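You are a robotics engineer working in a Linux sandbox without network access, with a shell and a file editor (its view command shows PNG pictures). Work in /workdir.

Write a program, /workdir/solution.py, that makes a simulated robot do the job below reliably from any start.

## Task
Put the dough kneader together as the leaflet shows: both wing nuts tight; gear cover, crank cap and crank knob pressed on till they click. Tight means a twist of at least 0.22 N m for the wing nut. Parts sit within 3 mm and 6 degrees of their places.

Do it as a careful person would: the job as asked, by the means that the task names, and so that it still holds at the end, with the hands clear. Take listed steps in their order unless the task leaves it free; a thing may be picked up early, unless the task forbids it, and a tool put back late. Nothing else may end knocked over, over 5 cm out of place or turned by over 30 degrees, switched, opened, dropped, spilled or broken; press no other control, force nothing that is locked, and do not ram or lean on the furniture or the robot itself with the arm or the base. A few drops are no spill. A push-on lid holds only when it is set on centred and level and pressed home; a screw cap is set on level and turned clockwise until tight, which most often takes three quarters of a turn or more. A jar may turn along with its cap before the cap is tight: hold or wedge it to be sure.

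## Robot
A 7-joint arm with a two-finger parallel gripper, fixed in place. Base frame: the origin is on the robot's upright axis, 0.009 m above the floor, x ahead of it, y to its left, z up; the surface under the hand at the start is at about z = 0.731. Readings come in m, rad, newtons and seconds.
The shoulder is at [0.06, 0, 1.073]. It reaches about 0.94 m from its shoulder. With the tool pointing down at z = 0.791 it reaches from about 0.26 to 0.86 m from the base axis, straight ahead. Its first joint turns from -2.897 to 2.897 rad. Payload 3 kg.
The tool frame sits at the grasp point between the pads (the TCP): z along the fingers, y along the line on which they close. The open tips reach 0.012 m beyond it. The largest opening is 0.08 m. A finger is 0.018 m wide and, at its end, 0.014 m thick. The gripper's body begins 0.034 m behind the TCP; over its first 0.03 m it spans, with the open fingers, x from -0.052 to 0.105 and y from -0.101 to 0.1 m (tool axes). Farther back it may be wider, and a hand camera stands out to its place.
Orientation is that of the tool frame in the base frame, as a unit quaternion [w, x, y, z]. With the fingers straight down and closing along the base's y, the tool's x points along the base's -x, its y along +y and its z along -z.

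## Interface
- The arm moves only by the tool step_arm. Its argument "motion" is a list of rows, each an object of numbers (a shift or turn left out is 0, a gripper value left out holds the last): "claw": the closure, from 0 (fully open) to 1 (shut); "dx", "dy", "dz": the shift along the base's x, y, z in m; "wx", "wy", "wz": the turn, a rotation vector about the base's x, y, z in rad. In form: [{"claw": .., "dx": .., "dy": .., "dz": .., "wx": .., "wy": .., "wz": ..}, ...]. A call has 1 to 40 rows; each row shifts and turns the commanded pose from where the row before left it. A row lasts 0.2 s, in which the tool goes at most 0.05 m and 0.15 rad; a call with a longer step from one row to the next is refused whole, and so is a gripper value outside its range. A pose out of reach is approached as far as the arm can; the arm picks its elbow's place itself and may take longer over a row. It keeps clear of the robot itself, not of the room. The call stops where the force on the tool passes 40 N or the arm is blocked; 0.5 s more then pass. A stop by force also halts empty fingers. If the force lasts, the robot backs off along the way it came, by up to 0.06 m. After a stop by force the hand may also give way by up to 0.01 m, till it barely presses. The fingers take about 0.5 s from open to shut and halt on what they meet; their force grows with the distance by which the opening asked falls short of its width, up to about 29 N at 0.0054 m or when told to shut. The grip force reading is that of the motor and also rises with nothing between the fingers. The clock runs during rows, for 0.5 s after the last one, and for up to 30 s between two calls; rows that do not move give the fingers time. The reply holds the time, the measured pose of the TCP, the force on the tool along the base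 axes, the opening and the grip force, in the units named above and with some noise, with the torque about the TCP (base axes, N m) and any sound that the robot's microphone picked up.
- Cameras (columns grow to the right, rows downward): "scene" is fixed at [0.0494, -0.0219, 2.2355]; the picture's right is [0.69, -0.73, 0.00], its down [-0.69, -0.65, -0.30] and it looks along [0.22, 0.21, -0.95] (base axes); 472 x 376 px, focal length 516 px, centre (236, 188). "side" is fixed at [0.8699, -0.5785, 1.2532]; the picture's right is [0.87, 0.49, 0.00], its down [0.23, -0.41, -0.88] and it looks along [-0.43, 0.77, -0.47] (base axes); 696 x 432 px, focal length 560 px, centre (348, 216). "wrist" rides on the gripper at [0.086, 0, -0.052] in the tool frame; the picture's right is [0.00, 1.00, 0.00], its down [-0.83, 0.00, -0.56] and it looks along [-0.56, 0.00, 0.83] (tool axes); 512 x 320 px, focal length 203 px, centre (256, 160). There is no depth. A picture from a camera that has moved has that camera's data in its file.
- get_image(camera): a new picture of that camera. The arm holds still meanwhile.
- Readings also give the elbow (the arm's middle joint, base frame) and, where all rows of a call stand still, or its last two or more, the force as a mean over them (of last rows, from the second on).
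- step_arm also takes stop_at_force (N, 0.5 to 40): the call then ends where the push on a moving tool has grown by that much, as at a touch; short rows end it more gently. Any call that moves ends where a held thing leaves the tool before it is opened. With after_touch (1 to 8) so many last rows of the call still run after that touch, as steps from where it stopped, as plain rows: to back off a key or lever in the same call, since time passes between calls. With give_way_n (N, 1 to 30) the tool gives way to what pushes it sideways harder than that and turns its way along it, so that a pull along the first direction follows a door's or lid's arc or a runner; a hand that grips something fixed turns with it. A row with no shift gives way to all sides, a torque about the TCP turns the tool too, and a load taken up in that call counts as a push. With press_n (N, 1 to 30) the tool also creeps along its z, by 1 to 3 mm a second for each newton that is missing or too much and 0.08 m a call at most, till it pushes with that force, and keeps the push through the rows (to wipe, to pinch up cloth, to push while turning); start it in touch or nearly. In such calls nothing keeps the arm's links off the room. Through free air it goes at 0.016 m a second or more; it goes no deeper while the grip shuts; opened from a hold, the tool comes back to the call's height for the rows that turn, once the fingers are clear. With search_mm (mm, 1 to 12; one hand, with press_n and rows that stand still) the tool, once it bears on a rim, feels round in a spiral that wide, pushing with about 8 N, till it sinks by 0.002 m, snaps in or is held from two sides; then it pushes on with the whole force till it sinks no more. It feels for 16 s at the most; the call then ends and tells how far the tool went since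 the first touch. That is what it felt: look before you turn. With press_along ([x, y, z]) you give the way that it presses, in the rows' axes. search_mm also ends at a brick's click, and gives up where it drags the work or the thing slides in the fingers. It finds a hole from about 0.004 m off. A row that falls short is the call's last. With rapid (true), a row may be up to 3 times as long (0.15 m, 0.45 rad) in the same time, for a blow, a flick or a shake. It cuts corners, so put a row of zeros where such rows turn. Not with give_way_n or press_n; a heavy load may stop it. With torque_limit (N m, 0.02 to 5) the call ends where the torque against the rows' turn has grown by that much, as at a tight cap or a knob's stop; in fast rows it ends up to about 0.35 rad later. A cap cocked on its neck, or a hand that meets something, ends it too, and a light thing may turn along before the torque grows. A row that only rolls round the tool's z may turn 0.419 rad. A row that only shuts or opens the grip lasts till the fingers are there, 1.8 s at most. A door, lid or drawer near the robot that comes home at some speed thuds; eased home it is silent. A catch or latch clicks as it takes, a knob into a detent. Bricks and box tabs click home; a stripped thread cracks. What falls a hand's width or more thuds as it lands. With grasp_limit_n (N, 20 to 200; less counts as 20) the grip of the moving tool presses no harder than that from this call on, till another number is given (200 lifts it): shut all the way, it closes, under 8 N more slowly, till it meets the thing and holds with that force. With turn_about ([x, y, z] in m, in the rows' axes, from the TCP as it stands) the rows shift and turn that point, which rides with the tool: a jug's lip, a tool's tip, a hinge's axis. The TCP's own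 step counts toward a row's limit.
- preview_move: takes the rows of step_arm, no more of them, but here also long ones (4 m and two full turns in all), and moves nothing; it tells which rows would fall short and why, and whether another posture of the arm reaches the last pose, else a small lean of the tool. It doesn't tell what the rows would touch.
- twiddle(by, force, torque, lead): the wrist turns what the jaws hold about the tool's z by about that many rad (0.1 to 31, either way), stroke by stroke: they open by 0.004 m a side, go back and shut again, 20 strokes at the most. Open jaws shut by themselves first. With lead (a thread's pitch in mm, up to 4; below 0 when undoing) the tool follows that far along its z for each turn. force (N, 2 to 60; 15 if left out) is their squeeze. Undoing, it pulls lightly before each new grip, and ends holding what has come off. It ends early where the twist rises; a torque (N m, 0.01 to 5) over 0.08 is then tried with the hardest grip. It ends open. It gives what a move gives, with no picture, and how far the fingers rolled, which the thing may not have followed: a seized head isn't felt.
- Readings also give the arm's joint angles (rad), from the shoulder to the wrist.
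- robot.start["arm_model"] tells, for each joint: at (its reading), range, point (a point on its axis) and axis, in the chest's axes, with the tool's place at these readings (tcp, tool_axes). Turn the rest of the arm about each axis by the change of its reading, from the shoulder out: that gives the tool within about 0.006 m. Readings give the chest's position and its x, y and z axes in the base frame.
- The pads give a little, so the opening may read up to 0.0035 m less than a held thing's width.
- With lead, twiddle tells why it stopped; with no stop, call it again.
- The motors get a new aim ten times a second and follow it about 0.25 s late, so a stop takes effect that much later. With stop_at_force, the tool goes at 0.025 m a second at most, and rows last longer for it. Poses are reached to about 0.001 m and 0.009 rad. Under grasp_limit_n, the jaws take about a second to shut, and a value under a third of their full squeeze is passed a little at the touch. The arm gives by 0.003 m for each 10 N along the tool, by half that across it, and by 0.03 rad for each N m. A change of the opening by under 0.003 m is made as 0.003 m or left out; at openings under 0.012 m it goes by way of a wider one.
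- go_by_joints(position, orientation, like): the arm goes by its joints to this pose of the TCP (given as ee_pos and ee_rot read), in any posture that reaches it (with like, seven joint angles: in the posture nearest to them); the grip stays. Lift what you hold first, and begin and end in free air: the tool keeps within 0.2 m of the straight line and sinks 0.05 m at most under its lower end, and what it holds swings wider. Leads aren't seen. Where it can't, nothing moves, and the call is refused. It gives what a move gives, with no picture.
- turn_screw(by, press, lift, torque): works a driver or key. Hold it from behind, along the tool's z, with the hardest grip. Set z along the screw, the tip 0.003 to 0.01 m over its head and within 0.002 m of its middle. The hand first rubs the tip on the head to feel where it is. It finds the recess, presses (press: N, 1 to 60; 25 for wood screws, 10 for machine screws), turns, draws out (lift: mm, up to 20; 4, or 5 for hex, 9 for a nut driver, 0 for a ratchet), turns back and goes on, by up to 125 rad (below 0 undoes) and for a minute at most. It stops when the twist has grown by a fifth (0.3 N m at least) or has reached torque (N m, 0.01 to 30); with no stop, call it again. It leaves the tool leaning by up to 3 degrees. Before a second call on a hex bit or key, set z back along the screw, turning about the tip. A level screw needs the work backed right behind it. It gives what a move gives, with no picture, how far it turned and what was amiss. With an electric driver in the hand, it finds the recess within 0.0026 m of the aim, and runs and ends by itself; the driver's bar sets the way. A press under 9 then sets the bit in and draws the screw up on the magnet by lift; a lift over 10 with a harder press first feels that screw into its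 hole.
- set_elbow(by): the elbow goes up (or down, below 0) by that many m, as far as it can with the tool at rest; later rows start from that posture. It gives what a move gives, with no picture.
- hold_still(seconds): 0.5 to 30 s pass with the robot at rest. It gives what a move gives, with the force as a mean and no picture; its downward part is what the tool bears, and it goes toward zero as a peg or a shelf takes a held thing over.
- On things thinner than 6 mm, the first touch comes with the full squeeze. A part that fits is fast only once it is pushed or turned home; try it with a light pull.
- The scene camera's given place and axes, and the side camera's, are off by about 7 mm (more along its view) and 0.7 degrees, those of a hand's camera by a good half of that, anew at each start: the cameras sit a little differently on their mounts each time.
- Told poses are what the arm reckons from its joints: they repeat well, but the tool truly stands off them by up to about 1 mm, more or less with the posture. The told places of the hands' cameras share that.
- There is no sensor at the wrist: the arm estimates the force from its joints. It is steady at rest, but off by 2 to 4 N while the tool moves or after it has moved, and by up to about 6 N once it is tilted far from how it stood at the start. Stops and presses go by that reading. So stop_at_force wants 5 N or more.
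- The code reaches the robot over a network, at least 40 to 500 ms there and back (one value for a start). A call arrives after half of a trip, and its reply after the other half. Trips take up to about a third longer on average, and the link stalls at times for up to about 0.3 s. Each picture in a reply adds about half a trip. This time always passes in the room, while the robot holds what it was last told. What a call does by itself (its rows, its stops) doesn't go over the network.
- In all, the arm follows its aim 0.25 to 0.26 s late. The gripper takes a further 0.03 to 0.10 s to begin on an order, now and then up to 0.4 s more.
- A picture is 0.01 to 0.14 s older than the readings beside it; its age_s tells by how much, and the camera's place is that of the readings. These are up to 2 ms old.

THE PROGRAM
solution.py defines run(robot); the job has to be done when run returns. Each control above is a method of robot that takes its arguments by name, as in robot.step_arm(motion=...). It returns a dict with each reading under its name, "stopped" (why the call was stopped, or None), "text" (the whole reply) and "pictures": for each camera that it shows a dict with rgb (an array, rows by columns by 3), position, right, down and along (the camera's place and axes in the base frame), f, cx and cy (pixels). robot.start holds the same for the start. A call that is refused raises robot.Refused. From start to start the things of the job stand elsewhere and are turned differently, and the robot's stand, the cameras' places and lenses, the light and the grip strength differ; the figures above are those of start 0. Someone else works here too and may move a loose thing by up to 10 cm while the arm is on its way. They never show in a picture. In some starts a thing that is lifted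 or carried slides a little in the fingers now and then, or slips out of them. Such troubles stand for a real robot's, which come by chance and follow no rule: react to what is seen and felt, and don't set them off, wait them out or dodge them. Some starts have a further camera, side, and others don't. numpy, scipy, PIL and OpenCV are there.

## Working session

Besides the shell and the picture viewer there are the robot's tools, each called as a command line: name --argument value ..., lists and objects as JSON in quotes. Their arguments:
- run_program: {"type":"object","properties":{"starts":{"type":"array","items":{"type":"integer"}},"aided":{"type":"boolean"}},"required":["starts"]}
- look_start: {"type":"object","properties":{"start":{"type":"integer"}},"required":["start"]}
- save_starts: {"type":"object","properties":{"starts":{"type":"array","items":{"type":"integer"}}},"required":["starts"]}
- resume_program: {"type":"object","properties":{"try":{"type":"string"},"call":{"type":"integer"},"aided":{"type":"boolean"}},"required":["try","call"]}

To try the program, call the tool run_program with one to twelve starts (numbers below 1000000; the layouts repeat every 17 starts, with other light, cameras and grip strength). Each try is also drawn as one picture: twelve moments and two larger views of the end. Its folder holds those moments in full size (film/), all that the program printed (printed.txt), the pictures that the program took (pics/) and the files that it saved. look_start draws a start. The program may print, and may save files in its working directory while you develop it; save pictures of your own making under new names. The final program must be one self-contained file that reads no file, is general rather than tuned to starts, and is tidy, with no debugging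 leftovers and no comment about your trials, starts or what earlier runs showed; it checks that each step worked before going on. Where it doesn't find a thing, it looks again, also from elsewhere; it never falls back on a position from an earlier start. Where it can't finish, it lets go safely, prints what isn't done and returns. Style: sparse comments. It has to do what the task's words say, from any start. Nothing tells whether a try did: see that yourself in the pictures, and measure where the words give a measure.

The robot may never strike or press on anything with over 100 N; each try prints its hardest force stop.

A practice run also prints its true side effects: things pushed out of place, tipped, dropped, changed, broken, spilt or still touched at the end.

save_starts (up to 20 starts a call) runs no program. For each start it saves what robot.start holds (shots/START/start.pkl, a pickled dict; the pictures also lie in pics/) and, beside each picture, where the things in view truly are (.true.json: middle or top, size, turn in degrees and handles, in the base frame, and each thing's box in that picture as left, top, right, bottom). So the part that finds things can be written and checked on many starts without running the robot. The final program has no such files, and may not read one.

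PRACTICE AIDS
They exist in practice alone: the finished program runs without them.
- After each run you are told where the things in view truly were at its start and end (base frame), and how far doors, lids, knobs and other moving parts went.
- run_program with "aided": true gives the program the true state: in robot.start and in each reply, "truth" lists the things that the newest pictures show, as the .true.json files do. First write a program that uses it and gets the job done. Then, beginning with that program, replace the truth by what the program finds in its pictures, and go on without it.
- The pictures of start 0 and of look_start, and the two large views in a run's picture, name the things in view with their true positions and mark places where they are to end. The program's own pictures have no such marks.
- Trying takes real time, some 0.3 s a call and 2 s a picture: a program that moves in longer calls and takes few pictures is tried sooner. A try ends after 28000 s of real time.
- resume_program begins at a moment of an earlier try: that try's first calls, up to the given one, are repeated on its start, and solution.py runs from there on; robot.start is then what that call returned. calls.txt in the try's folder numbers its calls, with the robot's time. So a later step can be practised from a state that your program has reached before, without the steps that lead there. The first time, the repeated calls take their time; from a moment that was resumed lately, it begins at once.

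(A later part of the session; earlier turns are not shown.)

```bash
cd /workdir && cat src/d_vision.py src/e_find.py
```

```text
# ---------------------------------------------------------------- pictures and fitting

SLOPE_UNIT = np.float32(1 / 32)


def box_corners(low, high):
    return np.array([(x, y, z) for x in (low[0], high[0]) for y in (low[1], high[1]) for z in (low[2], high[2])])


def finger_boxes(opening):
    """Boxes (hand frame) round the pads and fingers."""
    half = opening / 2 / MM
    one = [((-9.5, half - 0.5, -12), (9.5, half + 14.5, 9)), ((-10.5, half + 2, 9), (10.5, half + 21, 20)),
           ((-11, half, 20), (11, half + 27, 45))]
    other = [((a[0], -b[1], a[2]), (b[0], -a[1], b[2])) for a, b in one]
    return np.array(one + other) * MM


def sample(image, uv):
    flat = uv.reshape(-1, 1, 2) if uv.ndim == 2 else uv
    values = cv2.remap(image, flat.astype(np.float32), None, cv2.INTER_LINEAR)
    return values[:, 0] if uv.ndim == 2 else values


class View:
    """A picture with its camera; correction is shared by all pictures of one camera."""

    def __init__(self, picture, correction, opening=None):
        axes = np.c_[picture["right"], picture["down"], picture["along"]]
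        self.told = pose(picture["position"], Rotation.from_matrix(axes).as_rotvec())
        self.hand = self.told @ inv(MOUNT)
        self.correction, self.f = correction, picture["f"]
        self.centre = vec(picture["cx"], picture["cy"]) - 0.5
        self.rgb = np.ascontiguousarray(picture["rgb"], np.uint8)
        self.free = np.zeros(self.rgb.shape[:2], np.uint8)
        self.free[3:-3, 3:-3] = 255
        self.covers, self.tints, self._shadows = [], {}, {}
        r, g, b = cv2.split(self.rgb.astype(np.float32))
        image = cv2.GaussianBlur(cv2.merge([(r + g + b) / 3, (r - g) * 0.7, ((r + g) / 2 - b) * 0.6]), (0, 0), 0.6)
        self.slopes = [cv2.Scharr(image, cv2.CV_32F, 1 - k, k).astype(np.int16) for k in (0, 1)]
        if opening is not None:
            self.free[-14:] = 0
            for low, high in finger_boxes(opening):
                uv = self.project(apply(self.hand, box_corners(low - 0.7 * MM, high + 0.7 * MM)))
                cv2.fillConvexPoly(self.free, cv2.convexHull(np.round(uv).astype(np.int32)), 0)

    @property
    def camera(self):
        return self.told @ self.correction

    def unexplained(self):
        """The free pixels that show no known thing."""
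        mask = self.free.copy()
        for shape, T in self.covers:
            if T.tobytes() not in self._shadows:
                self._shadows[T.tobytes()] = np.flatnonzero(cv2.dilate(silhouette(self, [(shape, T)]), np.ones((3, 3))))
            mask.flat[self._shadows[T.tobytes()]] = 0
        return mask

    def project(self, points):
        local = apply(inv(self.camera), points)
        return local[..., :2] / np.maximum(local[..., 2:], 0.005) * self.f + self.centre

    def on_level(self, uv, z):
        camera = self.camera
        rays = np.c_[(uv - self.centre) / self.f, np.ones(len(uv))] @ camera[:3, :3].T
        return camera[:3, 3] + rays * ((z - camera[2, 3]) / np.minimum(rays[:, 2:], -1e-3))


class Outline:
    """The edges of a shape that one view shows."""
    WEAK = 2.5

    def __init__(self, shape, T, view, most=2000):
        self.view = view
        eye = view.camera[:3, 3]
        points, tangents = shape.edges(apply(inv(T), eye), most)
        world = apply(T, points)
        keep = sample(view.free, view.project(world)) == 255 if len(points) else np.zeros(0, bool)
        for other, place in view.covers:
            if keep.any():
                keep[keep] = ~other.hides(apply(inv(place), world[keep]), apply(inv(place), eye))
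        self.points, self.tangents = points[keep], tangents[keep]

    def draw(self, T):
        uv = self.view.project(apply(T, self.points))
        way = self.view.project(apply(T, self.points + self.tangents * 1e-4)) - uv
        length = norm(way)
        return uv, unit(way)[:, ::-1] * (1, -1), length / max(length.max(), 1e-9)

    def strength(self, uv, normals):
        """Gradient across the edge, and from 0 to 1 how much it looks like one."""
        gx, gy = (sample(slope, uv) * SLOPE_UNIT for slope in self.view.slopes)
        nx, ny = normals[..., :1].astype(np.float32), normals[..., 1:].astype(np.float32)
        across, along = ((gx * nx + gy * ny) ** 2).sum(-1), ((gy * nx - gx * ny) ** 2).sum(-1)
        return np.sqrt(across), across / (across + 4 * along + self.WEAK ** 2)

    def support(self, T, aside):
        uv, normals, weight = self.draw(T)
        return (self.strength(uv + aside, normals)[1] * weight).sum(), weight.sum()

    def search(self, T, reach):
        self.uv, self.normals, self.weight = self.draw(T)
        steps = np.arange(-np.ceil(reach) - 1, np.ceil(reach) + 1.5)
        slope, quality = self.strength(self.uv[:, None] + steps[:, None] * self.normals[:, None], self.normals[:, None])
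        before, here, after = slope[:, :-2], slope[:, 1:-1], slope[:, 2:]
        peak = (here > before) & (here >= after)
        self.offsets = steps[1:-1] + peak * 0.5 * (after - before) / np.maximum(2 * here - before - after, 1e-6)
        self.quality = quality[:, 1:-1] * peak

    def pull(self, T, sigma):
        """Jacobians for the shape's and the camera's twist, residuals and weights."""
        relative = inv(self.view.camera) @ T
        local = apply(relative, self.points)
        flat = local[:, :2] / local[:, 2:]
        moved = ((flat * self.view.f + self.view.centre - self.uv) * self.normals).sum(1)
        gaps = self.offsets - moved[:, None]
        votes = self.quality * np.exp(-0.5 * (gaps / sigma) ** 2)
        total = votes.sum(1) + 1e-9
        grade = np.c_[self.normals, -(self.normals * flat).sum(1)] * self.view.f / local[:, 2:]
        own = grade @ relative[:3, :3]
        return (np.c_[own, np.cross(self.points, own)], -np.c_[grade, np.cross(local, grade)],
                (votes * gaps).sum(1) / total, self.weight * total / (total + 0.25))


def outlines(shape, T, views):
    return [line for line in (Outline(shape, T, view) for view in views) if len(line.points) > 5]


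def match(lines, T, aside=0):
    """From 0 to 1: how much of the expected edges the pictures show."""
    found, expected = np.sum([(0, 1e-6)] + [line.support(T, aside) for line in lines], 0)
    return found / expected


def fit(shape, T, views, slack, sigmas=(2.5, 1.5, 1.0, 0.7), about=None):
    """Moves T till the edges agree. slack is the doubt (mm, degrees) along the axes of the frame about."""
    pivot = np.eye(4) if about is None else inv(T) @ about
    carry = np.kron(np.eye(2), pivot[:3, :3])
    carry[:3, 3:] = np.cross(pivot[:3, 3], pivot[:3, :3].T).T
    prior = 1 / (vec(*slack) * np.repeat((MM, np.pi / 180), 3) + 1e-7) ** 2
    first, lines = T @ pivot, []
    for stage, sigma in enumerate(sigmas):
        if stage % 2 == 0:
            lines = outlines(shape, T, views)
        for line in lines:
            line.search(T, 2.5 * sigma)
        for _ in range(4):
            drift = inv(first) @ T @ pivot
            H, g = np.diag(prior), -prior * np.r_[drift[:3, 3], turn_of(drift)]
            for line in lines:
                J, _, gap, weight = line.pull(T, sigma)
                J, weight = J @ carry, weight * 0.2 / sigma ** 2
                H, g = H + (J.T * weight) @ J / 1.5, g + J.T @ (weight * gap)
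            step = np.linalg.solve(H, g)
            T = T @ pivot @ pose(step[:3], step[3:]) @ inv(pivot)
    return T, match(lines, T)


def calibrate(correction, shape, T, views):
    """Fits the camera's seat, in place, together with the pose of a level thing."""
    for sigma in (8, 5, 3, 2, 1, 0.7, 0.7):
        prior = sigma ** 2 * np.r_[1, 1, 1, 1e9, 1e9, 1, np.full(3, 2e5), np.full(3, 1e5)]
        lines = outlines(shape, T, views)
        for line in lines:
            line.search(T, 2.5 * sigma)
        for _ in range(5):
            H, g = np.diag(prior), -prior * np.r_[np.zeros(6), correction[:3, 3], turn_of(correction)]
            for line in lines:
                own, seat, gap, weight = line.pull(T, sigma)
                J = np.c_[own, seat]
                H, g = H + (J.T * weight) @ J, g + J.T @ (weight * gap)
            steps = 1.5 * np.linalg.solve(H, g).reshape(2, 2, 3)
            T, correction[:] = T @ pose(*steps[0]), correction @ pose(*steps[1])
    return standing(T[:3, 3], yaw_of(T))


# ---------------------------------------------------------------- searching pictures

def ramp(values, low, high):
    return np.clip((values - low) / (high - low), 0, 1)


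def tint_map(view, tint):
    """From 0 to 1 for each pixel: how well its colour agrees with the tint."""
    if tint not in view.tints:
        r, g, b = cv2.split(np.log(cv2.GaussianBlur(view.rgb, (0, 0), 0.6) + np.float32(8)))
        warm, yellow, light = r - g, g - b, np.maximum(np.maximum(r, g), b) - np.median(g[::4, ::4])
        if tint == "red":
            agrees = ramp(warm - yellow, 0.15, 0.35) * ramp(warm, 0.2, 0.45)
        elif tint == "brass":
            agrees = ramp(yellow - warm, 0.15, 0.35) * ramp(yellow, 0.3, 0.5)
        elif tint == "blue":
            agrees = ramp(-yellow, 0.05, 0.25) * ramp(-warm, 0.15, 0.35)
        elif tint == "black":
            agrees = ramp(-light, -0.3, 0.5) * ramp(-np.hypot(warm - 0.06, yellow - 0.06) - 0.2 * light, -0.24, -0.1)
        elif tint == "edgy":
            agrees = ramp(cv2.GaussianBlur(np.sqrt(sum(((slope * SLOPE_UNIT) ** 2).sum(-1) for slope in view.slopes)).clip(0, 20), (0, 0), 2.2), 2, 8)
        else:
            agrees = ramp(-np.hypot(warm - 0.06, 0.7 * (yellow - 0.08)), -0.22, -0.1)
            agrees = agrees * ramp(light, -0.3, 0.2) if tint == "white" else 0.3 + 0.7 * agrees
        view.tints[tint] = (agrees * 255).astype(np.uint8)
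    return view.tints[tint] / np.float32(255)


def silhouette(view, placed):
    mask = np.zeros_like(view.free)
    for shape, T in placed:
        faces = apply(T, shape.faces)
        ahead = (apply(inv(view.camera), faces)[..., 2] > 0.02).all(1)
        for face in np.round(view.project(faces[ahead]) * 8).astype(np.int32):
            cv2.fillConvexPoly(mask, face, 255, cv2.LINE_8, 3)
    return mask


def worth(view, points):
    """How well the view shows these places: near and steep is best."""
    way = view.camera[:3, 3] - points
    return (sample(view.free, view.project(points)) == 255) * np.maximum(way[..., 2], 0) / norm(way) ** 3


def best_views(views, kind, place, count):
    around = place + at_height(polygon(kind.span, 6), 0)
    merits = [worth(view, np.r_[around, [place]]).sum() for view in views]
    return [views[k] for k in np.argsort(merits)[::-1][:count] if merits[k] > 0]


def likely_places(kind, views, grid, rest=np.eye(4)):
    """The places of a level grid above which the kind's tint shows in all views, best first."""
    cell, heights = norm(grid[0, 1] - grid[0, 0]), apply(rest, kind.spots)[:, 2] + kind.floors.mean()
    total, weights = np.zeros((2, len(heights)) + grid.shape[:2])
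    for view in views:
        agrees, unexplained = tint_map(view, kind.tint), view.unexplained()
        if kind.tint in ("white", "steel", "black") and kind.blob < 25 * MM:
            agrees = agrees * tint_map(view, "edgy")
        for k, height in enumerate(heights):
            uv = view.project(grid + UP * height)
            known = sample(unexplained, uv) < 128
            weight = worth(view, grid + UP * height) * np.where(known, 0.2, 1)
            share = cv2.GaussianBlur(sample(agrees, uv) * ~known, (0, 0), 0.5 * kind.blob / cell)
            total[k] += weight * np.sqrt(share)
            weights[k] += weight
    shares = (total / (weights + 3)) ** 2
    blobs = [share - cv2.GaussianBlur(share, (0, 0), 1.5 * kind.span / cell) for share in shares]
    merit = np.prod(np.maximum(blobs, 0), 0) ** (1 / len(heights))
    peaks = (merit == maximum_filter(merit, int(2 * kind.blob / cell) + 3)) & (merit > 0.02)
    peaks &= norm(grid[..., :2] - SHOULDER[:2]) < 0.97
    return grid[peaks][np.argsort(-merit[peaks])]


def edge_maps(view, low, high, slop):
    """For eight directions: whether an edge lies within slop pixels, in a window of the picture."""
    gx, gy = (slope[low[1]:high[1], low[0]:high[0]] * SLOPE_UNIT for slope in view.slopes)
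    xx, xy, yy = ((a * b).sum(-1) for a, b in ((gx, gx), (gx, gy), (gy, gy)))
    maps = []
    for angle in np.arange(8) * np.pi / 8:
        c, s = np.float32(heading(angle)[:2])
        across = xx * c * c + 2 * xy * c * s + yy * s * s
        quality = across / (4 * (xx + yy) - 3 * across + 16)
        maps.append(cv2.GaussianBlur(cv2.dilate(quality, np.ones((2 * int(slop) + 1,) * 2)), (0, 0), 0.4 + slop / 2))
    maps = np.array(maps)
    return maps - 0.5 * maps.mean(0)


def scan(kind, poses, shifts, views, slop):
    """Tries every pose at every shift and gives each pose at its best shift, best first."""
    totals, counts = np.zeros((len(poses), len(shifts))), np.full(len(poses), 8.0)
    middle = apply(poses[0], kind.middle)
    room = box_corners(middle + shifts.min(0) - kind.size, middle + shifts.max(0) + kind.size)
    for view in views:
        corners = np.clip(view.project(room), 0, view.free.shape[::-1]).astype(int)
        low, high = corners.min(0), corners.max(0)
        if (high - low).min() < 6:
            continue
        maps = edge_maps(view, low, high, slop * view.f / norm(view.camera[:3, 3] - middle))
        for k, T in enumerate(poses):
            line = Outline(kind.shape, T, view, most=140)
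            if len(line.points) > 5:
                _, normals, weight = line.draw(T)
                ways = np.round(np.arctan2(normals[:, 1], normals[:, 0]) * 8 / np.pi).astype(int) % 8
                uv = view.project(apply(T, line.points) + shifts[:, None])
                uv = np.clip(uv - low + 0.5, 0, high - low - 1).astype(int)
                totals[k] += maps[ways, uv[..., 1], uv[..., 0]] @ weight
                counts[k] += weight.sum()
    return [pose(shifts[totals[k].argmax()]) @ poses[k] for k in np.argsort(-totals.max(1) / counts)]


def tint_share(kind, T, views):
    masks = [(silhouette(view, [(kind.shape, T)]) & view.free) > 0 for view in views]
    return sum(tint_map(view, kind.tint)[mask].sum() for view, mask in zip(views, masks)) / (np.sum(masks) + 1)


def merit_of(kind, T, views):
    """Near 1 where the pictures show this kind at T."""
    lines = outlines(kind.shape, T, views)
    chance = np.median([match(lines, T, aside) for aside in polygon(24, 6)])
    edges = (match(lines, T) - 0.6 * chance) / kind.typical
    return edges * ramp(tint_share(kind, T, views), -0.2, 0.35) * (1 if T[2, 2] > 0.9 else 0.92)


def refine(kind, T, views, blur):
    about = pose(apply(T, kind.middle))
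    rough, tries = np.geomspace(blur, 1.5, 2 + int(blur / 2)), []
    for tilt, bonus in ((0, 0.02), (15, 0)):
        moved, _ = fit(kind.shape, T, views, (15, 15, 9, tilt, tilt, 15), rough, about)
        moved, edges = fit(kind.shape, moved, views, (4, 4, 3, tilt / 3, tilt / 3, 9), (1.5, 1, 0.7, 0.7), about)
        tries.append((moved, edges + bonus))
    T, _ = max(tries, key=second)
    return T, merit_of(kind, T, views)


def identify(kind, place, views, rest):
    """The best pose of the kind, resting in that way near a place on the table, and its merit."""
    rest = pose(-apply(rest, kind.middle) * (1, 1, 0)) @ rest
    views = best_views(views, kind, place + apply(rest, kind.middle), 4)
    span = norm(apply(rest, kind.shape.cloud)[:, :2]).max()
    step = max(span / 14, 1.3 * MM)
    period = kind.period if abs(rest[2, 2]) > 0.999 else TURN
    turns = max(1, int(np.ceil(period * span / step / 2.5)))
    poses = [standing(place, k * period / turns) @ rest for k in range(turns)]
    across = np.arange(-10, 11) * step
    shifts = np.array([(x, y, z) for x in across for y in across for z in kind.floors])
    best = scan(kind, poses, shifts, views, step / 2)[:2]
    return max((refine(kind, T, views, 2 + step / 2 / MM) for T in best), key=second)


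def levelled(kind, T, views):
    """The pose in close views; a tilt that is too small to be seen counts as none."""
    T, _ = fit(kind.shape, T, views, (2, 2, 2, 3, 3, 3 if kind.period else 0), (1.5, 1, 0.7, 0.7))
    if norm(tilt_of(T)) * kind.size > 0.7 * MM:
        return T
    level = standing(apply(T, kind.middle), yaw_of(T)) @ pose(-kind.middle)
    return fit(kind.shape, level, views, (1, 1, 1, 0, 0, 3 if kind.period else 0), (1, 0.7))[0]


def keyed(kind, T, views):
    """Turns a toothed wheel by whole teeth till its hexagon agrees."""
    shape = HEXES[kind.name]
    tries = [fit(shape, T @ spin(angle), views, (0.2, 0.2, 0.2, 0, 0, 15)) for angle in np.arange(4) * TURN / 24]
    seen = yaw_of(inv(T) @ max(tries, key=second)[0])
    log('   keyed', np.degrees(wrap(seen - np.arange(0, 3.1, kind.period), TURN / 6)), np.array([m for _, m in tries]))
    return T @ spin(min(np.arange(0, 3.1, kind.period), key=lambda angle: abs(wrap(seen - angle, TURN / 6))))


def clutter(views, grid):
    """From 0 to 1 for each place of a level grid: how far from bare it looks."""
    total, weights = np.ones((2,) + grid.shape[:2])
    for view in views:
        weight = worth(view, grid)
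        total += weight * sample(tint_map(view, "edgy"), view.project(grid))
        weights += weight
    return total / weights
```

```bash
cd /workdir && cat src/f_arm.py src/g_bench.py
```

```text
# ---------------------------------------------------------------- the arm

ROLLS = (-1.65, 3.3)
BODY = MM * np.array([((-36, -102, 34), (36, 102, 110)), ((-106, -46, 34), (53, 46, 110)),
                      ((-62, -62, 110), (62, 62, 300))])


class Trouble(Exception):
    """A step did not go as planned."""


class Lost(Trouble):
    """Trying again will not help."""


def roll_of(T):
    """The hand's yaw against the arm's bearing, on the side that the last joint can take."""
    return 0.785 + wrap(yaw_of(T) - bearing(T[:3, 3]) - 0.785)


def wrist_of(T):
    """About where the forearm ends."""
    flange = apply(T, UP * 0.207)
    ahead = unit(flange - SHOULDER)
    return flange - 0.088 * unit(ahead - T[:3, 2] * (ahead @ T[:3, 2]))


def overreach(T):
    """How much too far, or below 0 too near, the hand is."""
    distance = norm(wrist_of(T) - SHOULDER)
    return distance - np.clip(distance, 0.22, 0.712)


def in_reach(T):
    return ROLLS[0] < roll_of(T) < ROLLS[1] and not overreach(T)


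def reachable(T):
    """T, moved along the arm's bearing as far as need be."""
    for _ in range(8):
        if overreach(T):
            T = pose(-1.1 * overreach(T) * heading(bearing(T[:3, 3]))) @ T
    return T


def hand_boxes(opening):
    return np.r_[finger_boxes(opening), BODY]


def lowest(T, boxes):
    return T[2, 3] + (boxes * T[2, :3]).min(1).sum(1).min()


def room(points, T, boxes):
    """The gap between the points and the boxes of a hand at T."""
    local = apply(inv(T), points[norm(points[:, :2] - T[:2, 3]) < 0.3])
    local = local[((local > boxes[:, 0].min(0) - 0.04) & (local < boxes[:, 1].max(0) + 0.04)).all(1)]
    gaps = np.maximum(boxes[:, None, 0] - local, local - boxes[:, None, 1])
    return (norm(np.maximum(gaps, 0)) + np.minimum(gaps.max(2), 0)).min(initial=0.04)


def forearm_room(points, T):
    """About the gap between the points and a forearm that is stretched towards T."""
    way = wrist_of(T) - SHOULDER
    along = np.clip((points - SHOULDER) @ way / (way @ way), 0.5, 1)
    return norm(points - SHOULDER - np.outer(along, way)).min() - 0.075


def at_level(T, z):
    return shift(z=z - T[2, 3]) @ T


def straight(start, end, stride, turn=0.12):
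    way, axis = end[:3, 3] - start[:3, 3], turn_of(inv(start) @ end)
    count = int(np.ceil(max(norm(way) / stride, norm(axis) / turn, 1)))
    return [pose(way * part) @ start @ pose(turn=axis * part) for part in np.arange(1, count + 1) / count]


def swing(start, end, stride, turn):
    """A path round the robot's upright axis."""
    a, b = (np.r_[radius(T[:3, 3]), bearing(T[:3, 3]), T[2, 3], bearing(T[:3, 3]) + roll_of(T), tilt_of(T)]
            for T in (start, end))
    way = b - a
    count = int(np.ceil(max(norm(way[:3] * (1, max(a[0], b[0]), 1)) / stride, norm(way[3:]) / turn, 1)))
    return [standing(SHOULDER * (1, 1, 0) + c[0] * heading(c[1]) + UP * c[2], c[3], c[4:])
            for c in a + np.outer(np.arange(1, count + 1) / count, way)]


class Arm:
    """hand is where the hand is, aim where it was told to be."""

    def __init__(self, robot):
        self.robot, self.seat = robot, np.eye(4)
        self.loaded = self.clicked = False
        self.read(robot.start)
        self.aim = self.hand

    def read(self, reply):
        self.reply, self.text, self.stopped = reply, reply.get("text", ""), reply.get("stopped")
        self.hand = pose(reply["ee_pos"], Rotation.from_quat(np.roll(reply["ee_rot"], -1)).as_rotvec()) @ FLIP
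        self.force, self.torque, self.width = vec(*reply["ft_force"]), vec(*reply["ft_torque"]), reply["grip_width"]
        self.clicked |= bool(re.search("heard:.*(snap|click)", self.text))

    def rows(self, path):
        """The rows for a path, in round numbers, and the pose at which they end."""
        rows, T = [], self.aim
        for goal in path:
            way, turn = np.round(goal[:3, 3] - T[:3, 3], 4), np.round(turn_of(goal @ inv(T)), 3)
            T = pose(T[:3, 3] + way, turn) @ pose(turn=turn_of(T))
            rows.append(dict(zip(("dx", "dy", "dz", "wx", "wy", "wz"), map(float, np.r_[way, turn]))))
        return rows, T

    def follow(self, path, opening=None, **options):
        """Runs along the poses; False if the arm stopped on the way."""
        for first in range(0, len(path), 40):
            rows, self.aim = self.rows(path[first:first + 40])
            if opening is not None:
                rows[0]["claw"] = float(np.clip(1 - opening / 0.08, 0, 1))
            self.read(self.robot.step_arm(motion=rows, **options))
            if self.stopped and "line" not in self.stopped:
                self.aim = self.hand
            elif self.stopped or "press_n" in options:
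                self.aim = at_level(self.aim, self.hand[2, 3] - max(self.force[2], 0) * 0.3 * MM)
            if not alike(self.aim, self.hand, 6 * MM, 0.04):
                self.aim = self.hand
            if self.loaded and self.width < 1 * MM:
                self.loaded = False
                raise Trouble("the part slipped out of the fingers")
            if self.stopped:
                return False
        return True

    def trust(self, share):
        """In free air, takes part of the hand's miss as an error of the aim."""
        miss = inv(self.aim) @ self.hand
        self.aim = self.aim @ pose(share * miss[:3, 3], share * turn_of(miss))

    def line(self, T, stride=0.012, **options):
        return self.follow(straight(self.aim, T, stride) + [T], **options)

    def rise(self, height, stride=0.012, **options):
        return self.line(shift(z=height) @ self.aim, stride, **options)

    def settle(self, T, points=np.zeros((1, 3)), tolerance=0.3 * MM):
        """Brings the hand to T so that these points of it are closely in place."""
        for _ in range(5):
            if not self.follow(straight(self.aim, shift(z=2 * MM) @ T, 4 * MM) + [T] * 3, stop_at_force=12):
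                return False
            self.trust(0.6)
            if norm((apply(self.hand, points) - apply(T, points))[:, :2]).max() < tolerance:
                break
        return True

    def jaws(self, opening, **options):
        self.follow([self.aim], opening, **options)

    def press(self, force, rows=6):
        self.follow([self.aim] * rows, press_n=force, press_along=[0, 0, -1])

    def raise_elbow(self):
        aside = (vec(*self.reply["elbow"]) - SHOULDER) @ heading(bearing(wrist_of(self.hand)) + np.pi / 2)
        if abs(aside) > 0.04:
            self.read(self.robot.set_elbow(by=0.3))
            self.aim = self.hand

    def look(self):
        view = View(self.robot.get_image(camera="wrist")["pictures"]["wrist"], self.seat, self.width)
        self.hand = view.hand
        return view


# ---------------------------------------------------------------- finding the things

SURE, LIKELY = 0.88, 0.72
SURVEY = ((0, .1), (-.2, .12), (-.42, .1), (-.48, -.1), (-.3, -.16), (-.12, -.16), (.06, -.16), (.24, -.16),
          (.45, -.15), (.52, .04), (.32, 0), (.16, .02), (.22, .27), (.42, .25))


class Thing:
    def __init__(self, kind):
        self.kind, self.T, self.merit = kind, None, 0
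        self.fitted, self.leads = False, []

    @property
    def middle(self):
        return apply(self.T, self.kind.middle)

    @property
    def cloud(self):
        return apply(self.T, self.kind.shape.cloud)

    @property
    def top(self):
        return vec(*self.middle[:2], self.cloud[:, 2].max())


def level_grid(frame, xs, ys, cell):
    x, y = np.meshgrid(np.arange(*xs, cell), np.arange(*ys, cell))
    return apply(frame, np.dstack([x, y, 0 * x])).astype(np.float32)


def overview(place, height=0.3):
    r = radius(place)
    out = r - np.clip(r - 0.05, 0.25, 0.61)
    return viewing(place, bearing(place), np.arctan2(out, height) - 0.597, np.hypot(out, height))


def thinned(points):
    points = points[np.argsort(-points[:, 2])]
    cells = np.floor(points / (3 * MM, 3 * MM, 30 * MM)) @ (1e6, 1e2, 1)
    return points[np.unique(cells, return_index=True)[1]]


class Bench:
    """Knows where the things are and moves the hand between them."""

    def __init__(self, robot):
        self.arm = Arm(robot)
        self.things = [Thing(kind) for kind in KINDS.values()
                       for _ in range(2 if kind.name in ("sleeve", "nut", "washer") else 1)]
        self.base, self.held, self.hold = self.things[0], None, np.eye(4)
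        self.felt = np.zeros((0, 3))
        self.table = self.stations = self.grid = self.clutter = None

    def lying(self, *but):
        return [thing for thing in self.things if thing.T is not None and thing is not self.held and thing not in but]

    def obstacles(self, *but):
        return thinned(np.vstack([self.felt] + [thing.cloud for thing in self.lying(*but)]))

    def seeing(self, views, *things):
        """The views, told what may hide these things in them."""
        for view in views:
            view.covers = [(other.kind.shape, other.T) for other in self.lying(*things)]
            if self.held and self.held not in things:
                view.covers.append((self.held.kind.shape, view.hand @ self.hold))
        return views

    def bulk(self, opening=None):
        """Boxes round the hand and what it holds."""
        boxes = np.r_[hand_boxes(self.arm.width), finger_boxes(opening or self.arm.width)]
        if self.held:
            load = apply(self.hold, self.held.kind.shape.cloud)
            boxes = np.r_[boxes, [(load.min(0), load.max(0))]]
        return boxes

    def travel(self, T, opening=None):
        """Goes up as far as need be, across and down to T."""
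        arm, points, boxes = self.arm, self.obstacles(), self.bulk(opening)
        far = norm((T - arm.aim)[:2, 3]) > 0.12
        floor = points[:, 2].max() + 0.02 if far else self.table + 0.02
        for top in max(arm.aim[2, 3], T[2, 3]) + np.arange(0, 0.4, 0.01):
            ends = reachable(at_level(arm.aim, top)), reachable(at_level(T, top))
            if min(lowest(end, boxes) for end in ends) > floor and all(
                    room(points, hand, boxes) > 0.015 for hand in swing(*ends, 0.025, 0.2)):
                break
        stride, turn = (0.035, 0.13) if self.held else (0.06, 0.3)
        near = reachable(at_level(T, min(top, T[2, 3] + 0.04)))
        path = straight(arm.aim, ends[0], 0.03) + [ends[0]] + swing(*ends, stride, turn) + [ends[1]]
        path += straight(ends[1], near, 0.025) + straight(near, T, 0.01) + [T] * 2
        done = arm.follow(list(map(reachable, path)), opening, rapid=not self.held)
        if not done:
            log('   travel stopped', extra(arm), show(inv(T) @ arm.hand), arm.reply['joint angles'])
        if not done and not alike(arm.hand, T, 0.01, 0.05):
            raise Trouble("the arm was stopped on its way")
        arm.trust(0.3)

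    def look_from(self, T):
        """A picture from well above the things."""
        self.arm.follow(swing(self.arm.aim, T, 0.08, 0.33) + [T] * 3, 0.08, rapid=True)
        self.arm.raise_elbow()
        return self.arm.look()

    def circle(self, place):
        """Close pictures from three sides of a place."""
        arm, points, views = self.arm, self.obstacles(), []
        opening = None if self.held else 0.08
        rolls = (-1.2, 0, 1.2) if radius(place) > 0.81 else (-1.3, 0.8, 2.9)
        for roll in rolls[::1 if roll_of(arm.aim) < rolls[1] else -1]:
            for rise in np.arange(0.04, 0.3, 0.01):
                hand = reachable(standing(place + UP * rise, bearing(place) + roll))
                if room(points, hand, self.bulk(opening)) > 0.02 and hand[2, 3] > self.table + 0.07:
                    break
            self.travel(hand, opening)
            views.append(arm.look())
        arm.raise_elbow()
        return views

    def search(self, thing, views, not_at=()):
        """The poses in which the views may show the thing, with their merits, best first."""
        kind, leads = thing.kind, []
        self.seeing(views, thing)
        shunned = np.reshape(not_at, (-1, 3))
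        if kind.blob < 25 * MM:
            shunned = np.r_[shunned, self.grid[cv2.GaussianBlur(self.clutter, (0, 0), 15) > 0.6][::7]]
        for rests, tries in ((kind.rests[:1], 30), (kind.rests[1:], 4)):
            places = likely_places(kind, views, self.grid, rests[0]) if rests else []
            for place in [place for place in places if (norm((shunned - place)[:, :2]) > 0.02).all()][:tries]:
                if leads and leads[0][1] > SURE + 0.15 * (kind.name in HEXES):
                    break
                T, merit = max((identify(kind, place, views, rest) for rest in rests), key=second)
                if merit > 0.5 and -6 * MM < apply(T, kind.shape.cloud)[:, 2].min() - self.table < 30 * MM:
                    leads = sorted(leads + [(T, merit)], key=second, reverse=True)
        return leads[:3]

    def look_over(self, places):
        """Pictures from above of these places on the table."""
        height = max(0.3, self.obstacles()[:, 2].max() - self.table + 0.15)
        self.arm.line(reachable(at_level(self.arm.aim, max(self.arm.aim[2, 3], self.table + height - 0.1))), 0.03)
        return [self.look_from(overview(place, height)) for place in places]

    def survey(self):
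        """Finds the base, the seat of the camera and then all the parts."""
        arm, base = self.arm, self.base
        views = [View(picture, np.eye(4), 0.08 if name == "wrist" else None)
                 for name, picture in arm.robot.start["pictures"].items()]
        grid = level_grid(shift(z=0.74), (-0.3, 0.95), (-0.9, 0.9), 0.01)
        for place in likely_places(base.kind, views, grid)[:3]:
            views = [self.look_from(viewing(place, bearing(place) + roll, lean, 0.36))
                     for roll, lean in ((-1.5, -0.1), (0, -0.2), (1.5, -0.1), (3, -0.3))]
            place = [*likely_places(base.kind, views, grid), place][0]
            base.T, base.merit = identify(base.kind, place, views, np.eye(4))
            log('base', show(base.T), base.merit)
            if base.merit > 0.5:
                break
        else:
            raise Trouble("the base is nowhere to be seen")
        facing = bearing(place) - np.pi / 2
        base.T = standing(base.T[:3, 3], facing + wrap(yaw_of(base.T) - facing, np.pi))
        self.table = base.T[2, 3]
        self.stations = apply(base.T, at_height(SURVEY, 0))
        self.take_stock(views + self.look_over(self.stations))
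        for thing in self.things:
            if thing.merit < SURE or thing.kind.name in HEXES:
                self.locate(thing)

    def take_stock(self, views):
        base = self.base
        base.T = calibrate(self.arm.seat, base.kind.shape, base.T, views)
        self.table = base.T[2, 3]
        self.grid = level_grid(base.T, (-0.62, 0.66), (-0.26, 0.4), 3 * MM)
        self.clutter = clutter(views, self.grid)
        for thing in self.things[1:]:
            (thing.T, thing.merit), *thing.leads = self.search(thing, views) or [(None, 0)]
            log(thing.kind.name, thing.T is not None and show(inv(base.T) @ thing.T), '%.2f' % thing.merit)

    def examine(self, thing, views):
        """The thing's pose and merit in close views of the place where it should be."""
        kind = thing.kind
        self.seeing(views, thing)
        best = refine(kind, thing.T, views, 6)
        log('  closeup', kind.name, show(inv(thing.T) @ best[0]), '%.2f' % best[1])
        if best[1] < SURE or best[0][2, 2] < 0.99:
            place = vec(*thing.middle[:2], max(self.table, thing.cloud[:, 2].min() - 8 * MM))
            best = max([best] + [identify(kind, place, views, rest) for rest in kind.rests], key=second)
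            log('  rescan', kind.name, show(inv(self.base.T) @ best[0]), '%.2f' % best[1])
        T = levelled(kind, best[0], views)
        return keyed(kind, T, views) if kind.name in HEXES else T, best[1]

    def confirm(self, thing):
        """Whether close pictures show the thing about where it is thought to be."""
        for _ in range(2):
            T, thing.merit = self.examine(thing, self.circle(thing.top))
            if thing.merit < LIKELY:
                break
            moved = norm(apply(T, thing.kind.middle) - thing.middle)
            self.move(thing, T)
            if moved < 0.015:
                return True
        return False

    def locate(self, thing):
        """Looks closely at a thing, and further and further round if it has gone."""
        rounds = [self.stations + 0.02 * k * heading(2 * k) for k in (1, 2, 3)]
        leads, thing.leads, not_at = thing.leads, [], []
        if thing.T is not None:
            leads = [(thing.T, thing.merit)] + leads
            rounds.insert(0, at_height(thing.middle[:2] + polygon(0.09, 4, bearing(thing.middle)), self.table))
        while leads or rounds:
            if leads:
                self.move(thing, leads.pop(0)[0])
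                if self.confirm(thing):
                    return
                not_at += [thing.middle] * (len(rounds) < 3)
            else:
                leads = self.search(thing, self.look_over(rounds.pop(0)), not_at)
                log('  searched', thing.kind.name, [(show(inv(self.base.T) @ T), '%.2f' % m) for T, m in leads])
        raise Lost(f"the {thing.kind.name} is nowhere to be seen")

    def move(self, thing, T):
        """Notes a new pose; what is fitted moves with the base."""
        if thing is self.base:
            T = standing(T[:3, 3], yaw_of(thing.T) + wrap(yaw_of(T) - yaw_of(thing.T), np.pi))
            self.table = T[2, 3]
            for part in self.things:
                if part.fitted:
                    part.T = T @ inv(thing.T) @ part.T
        thing.T = T
```

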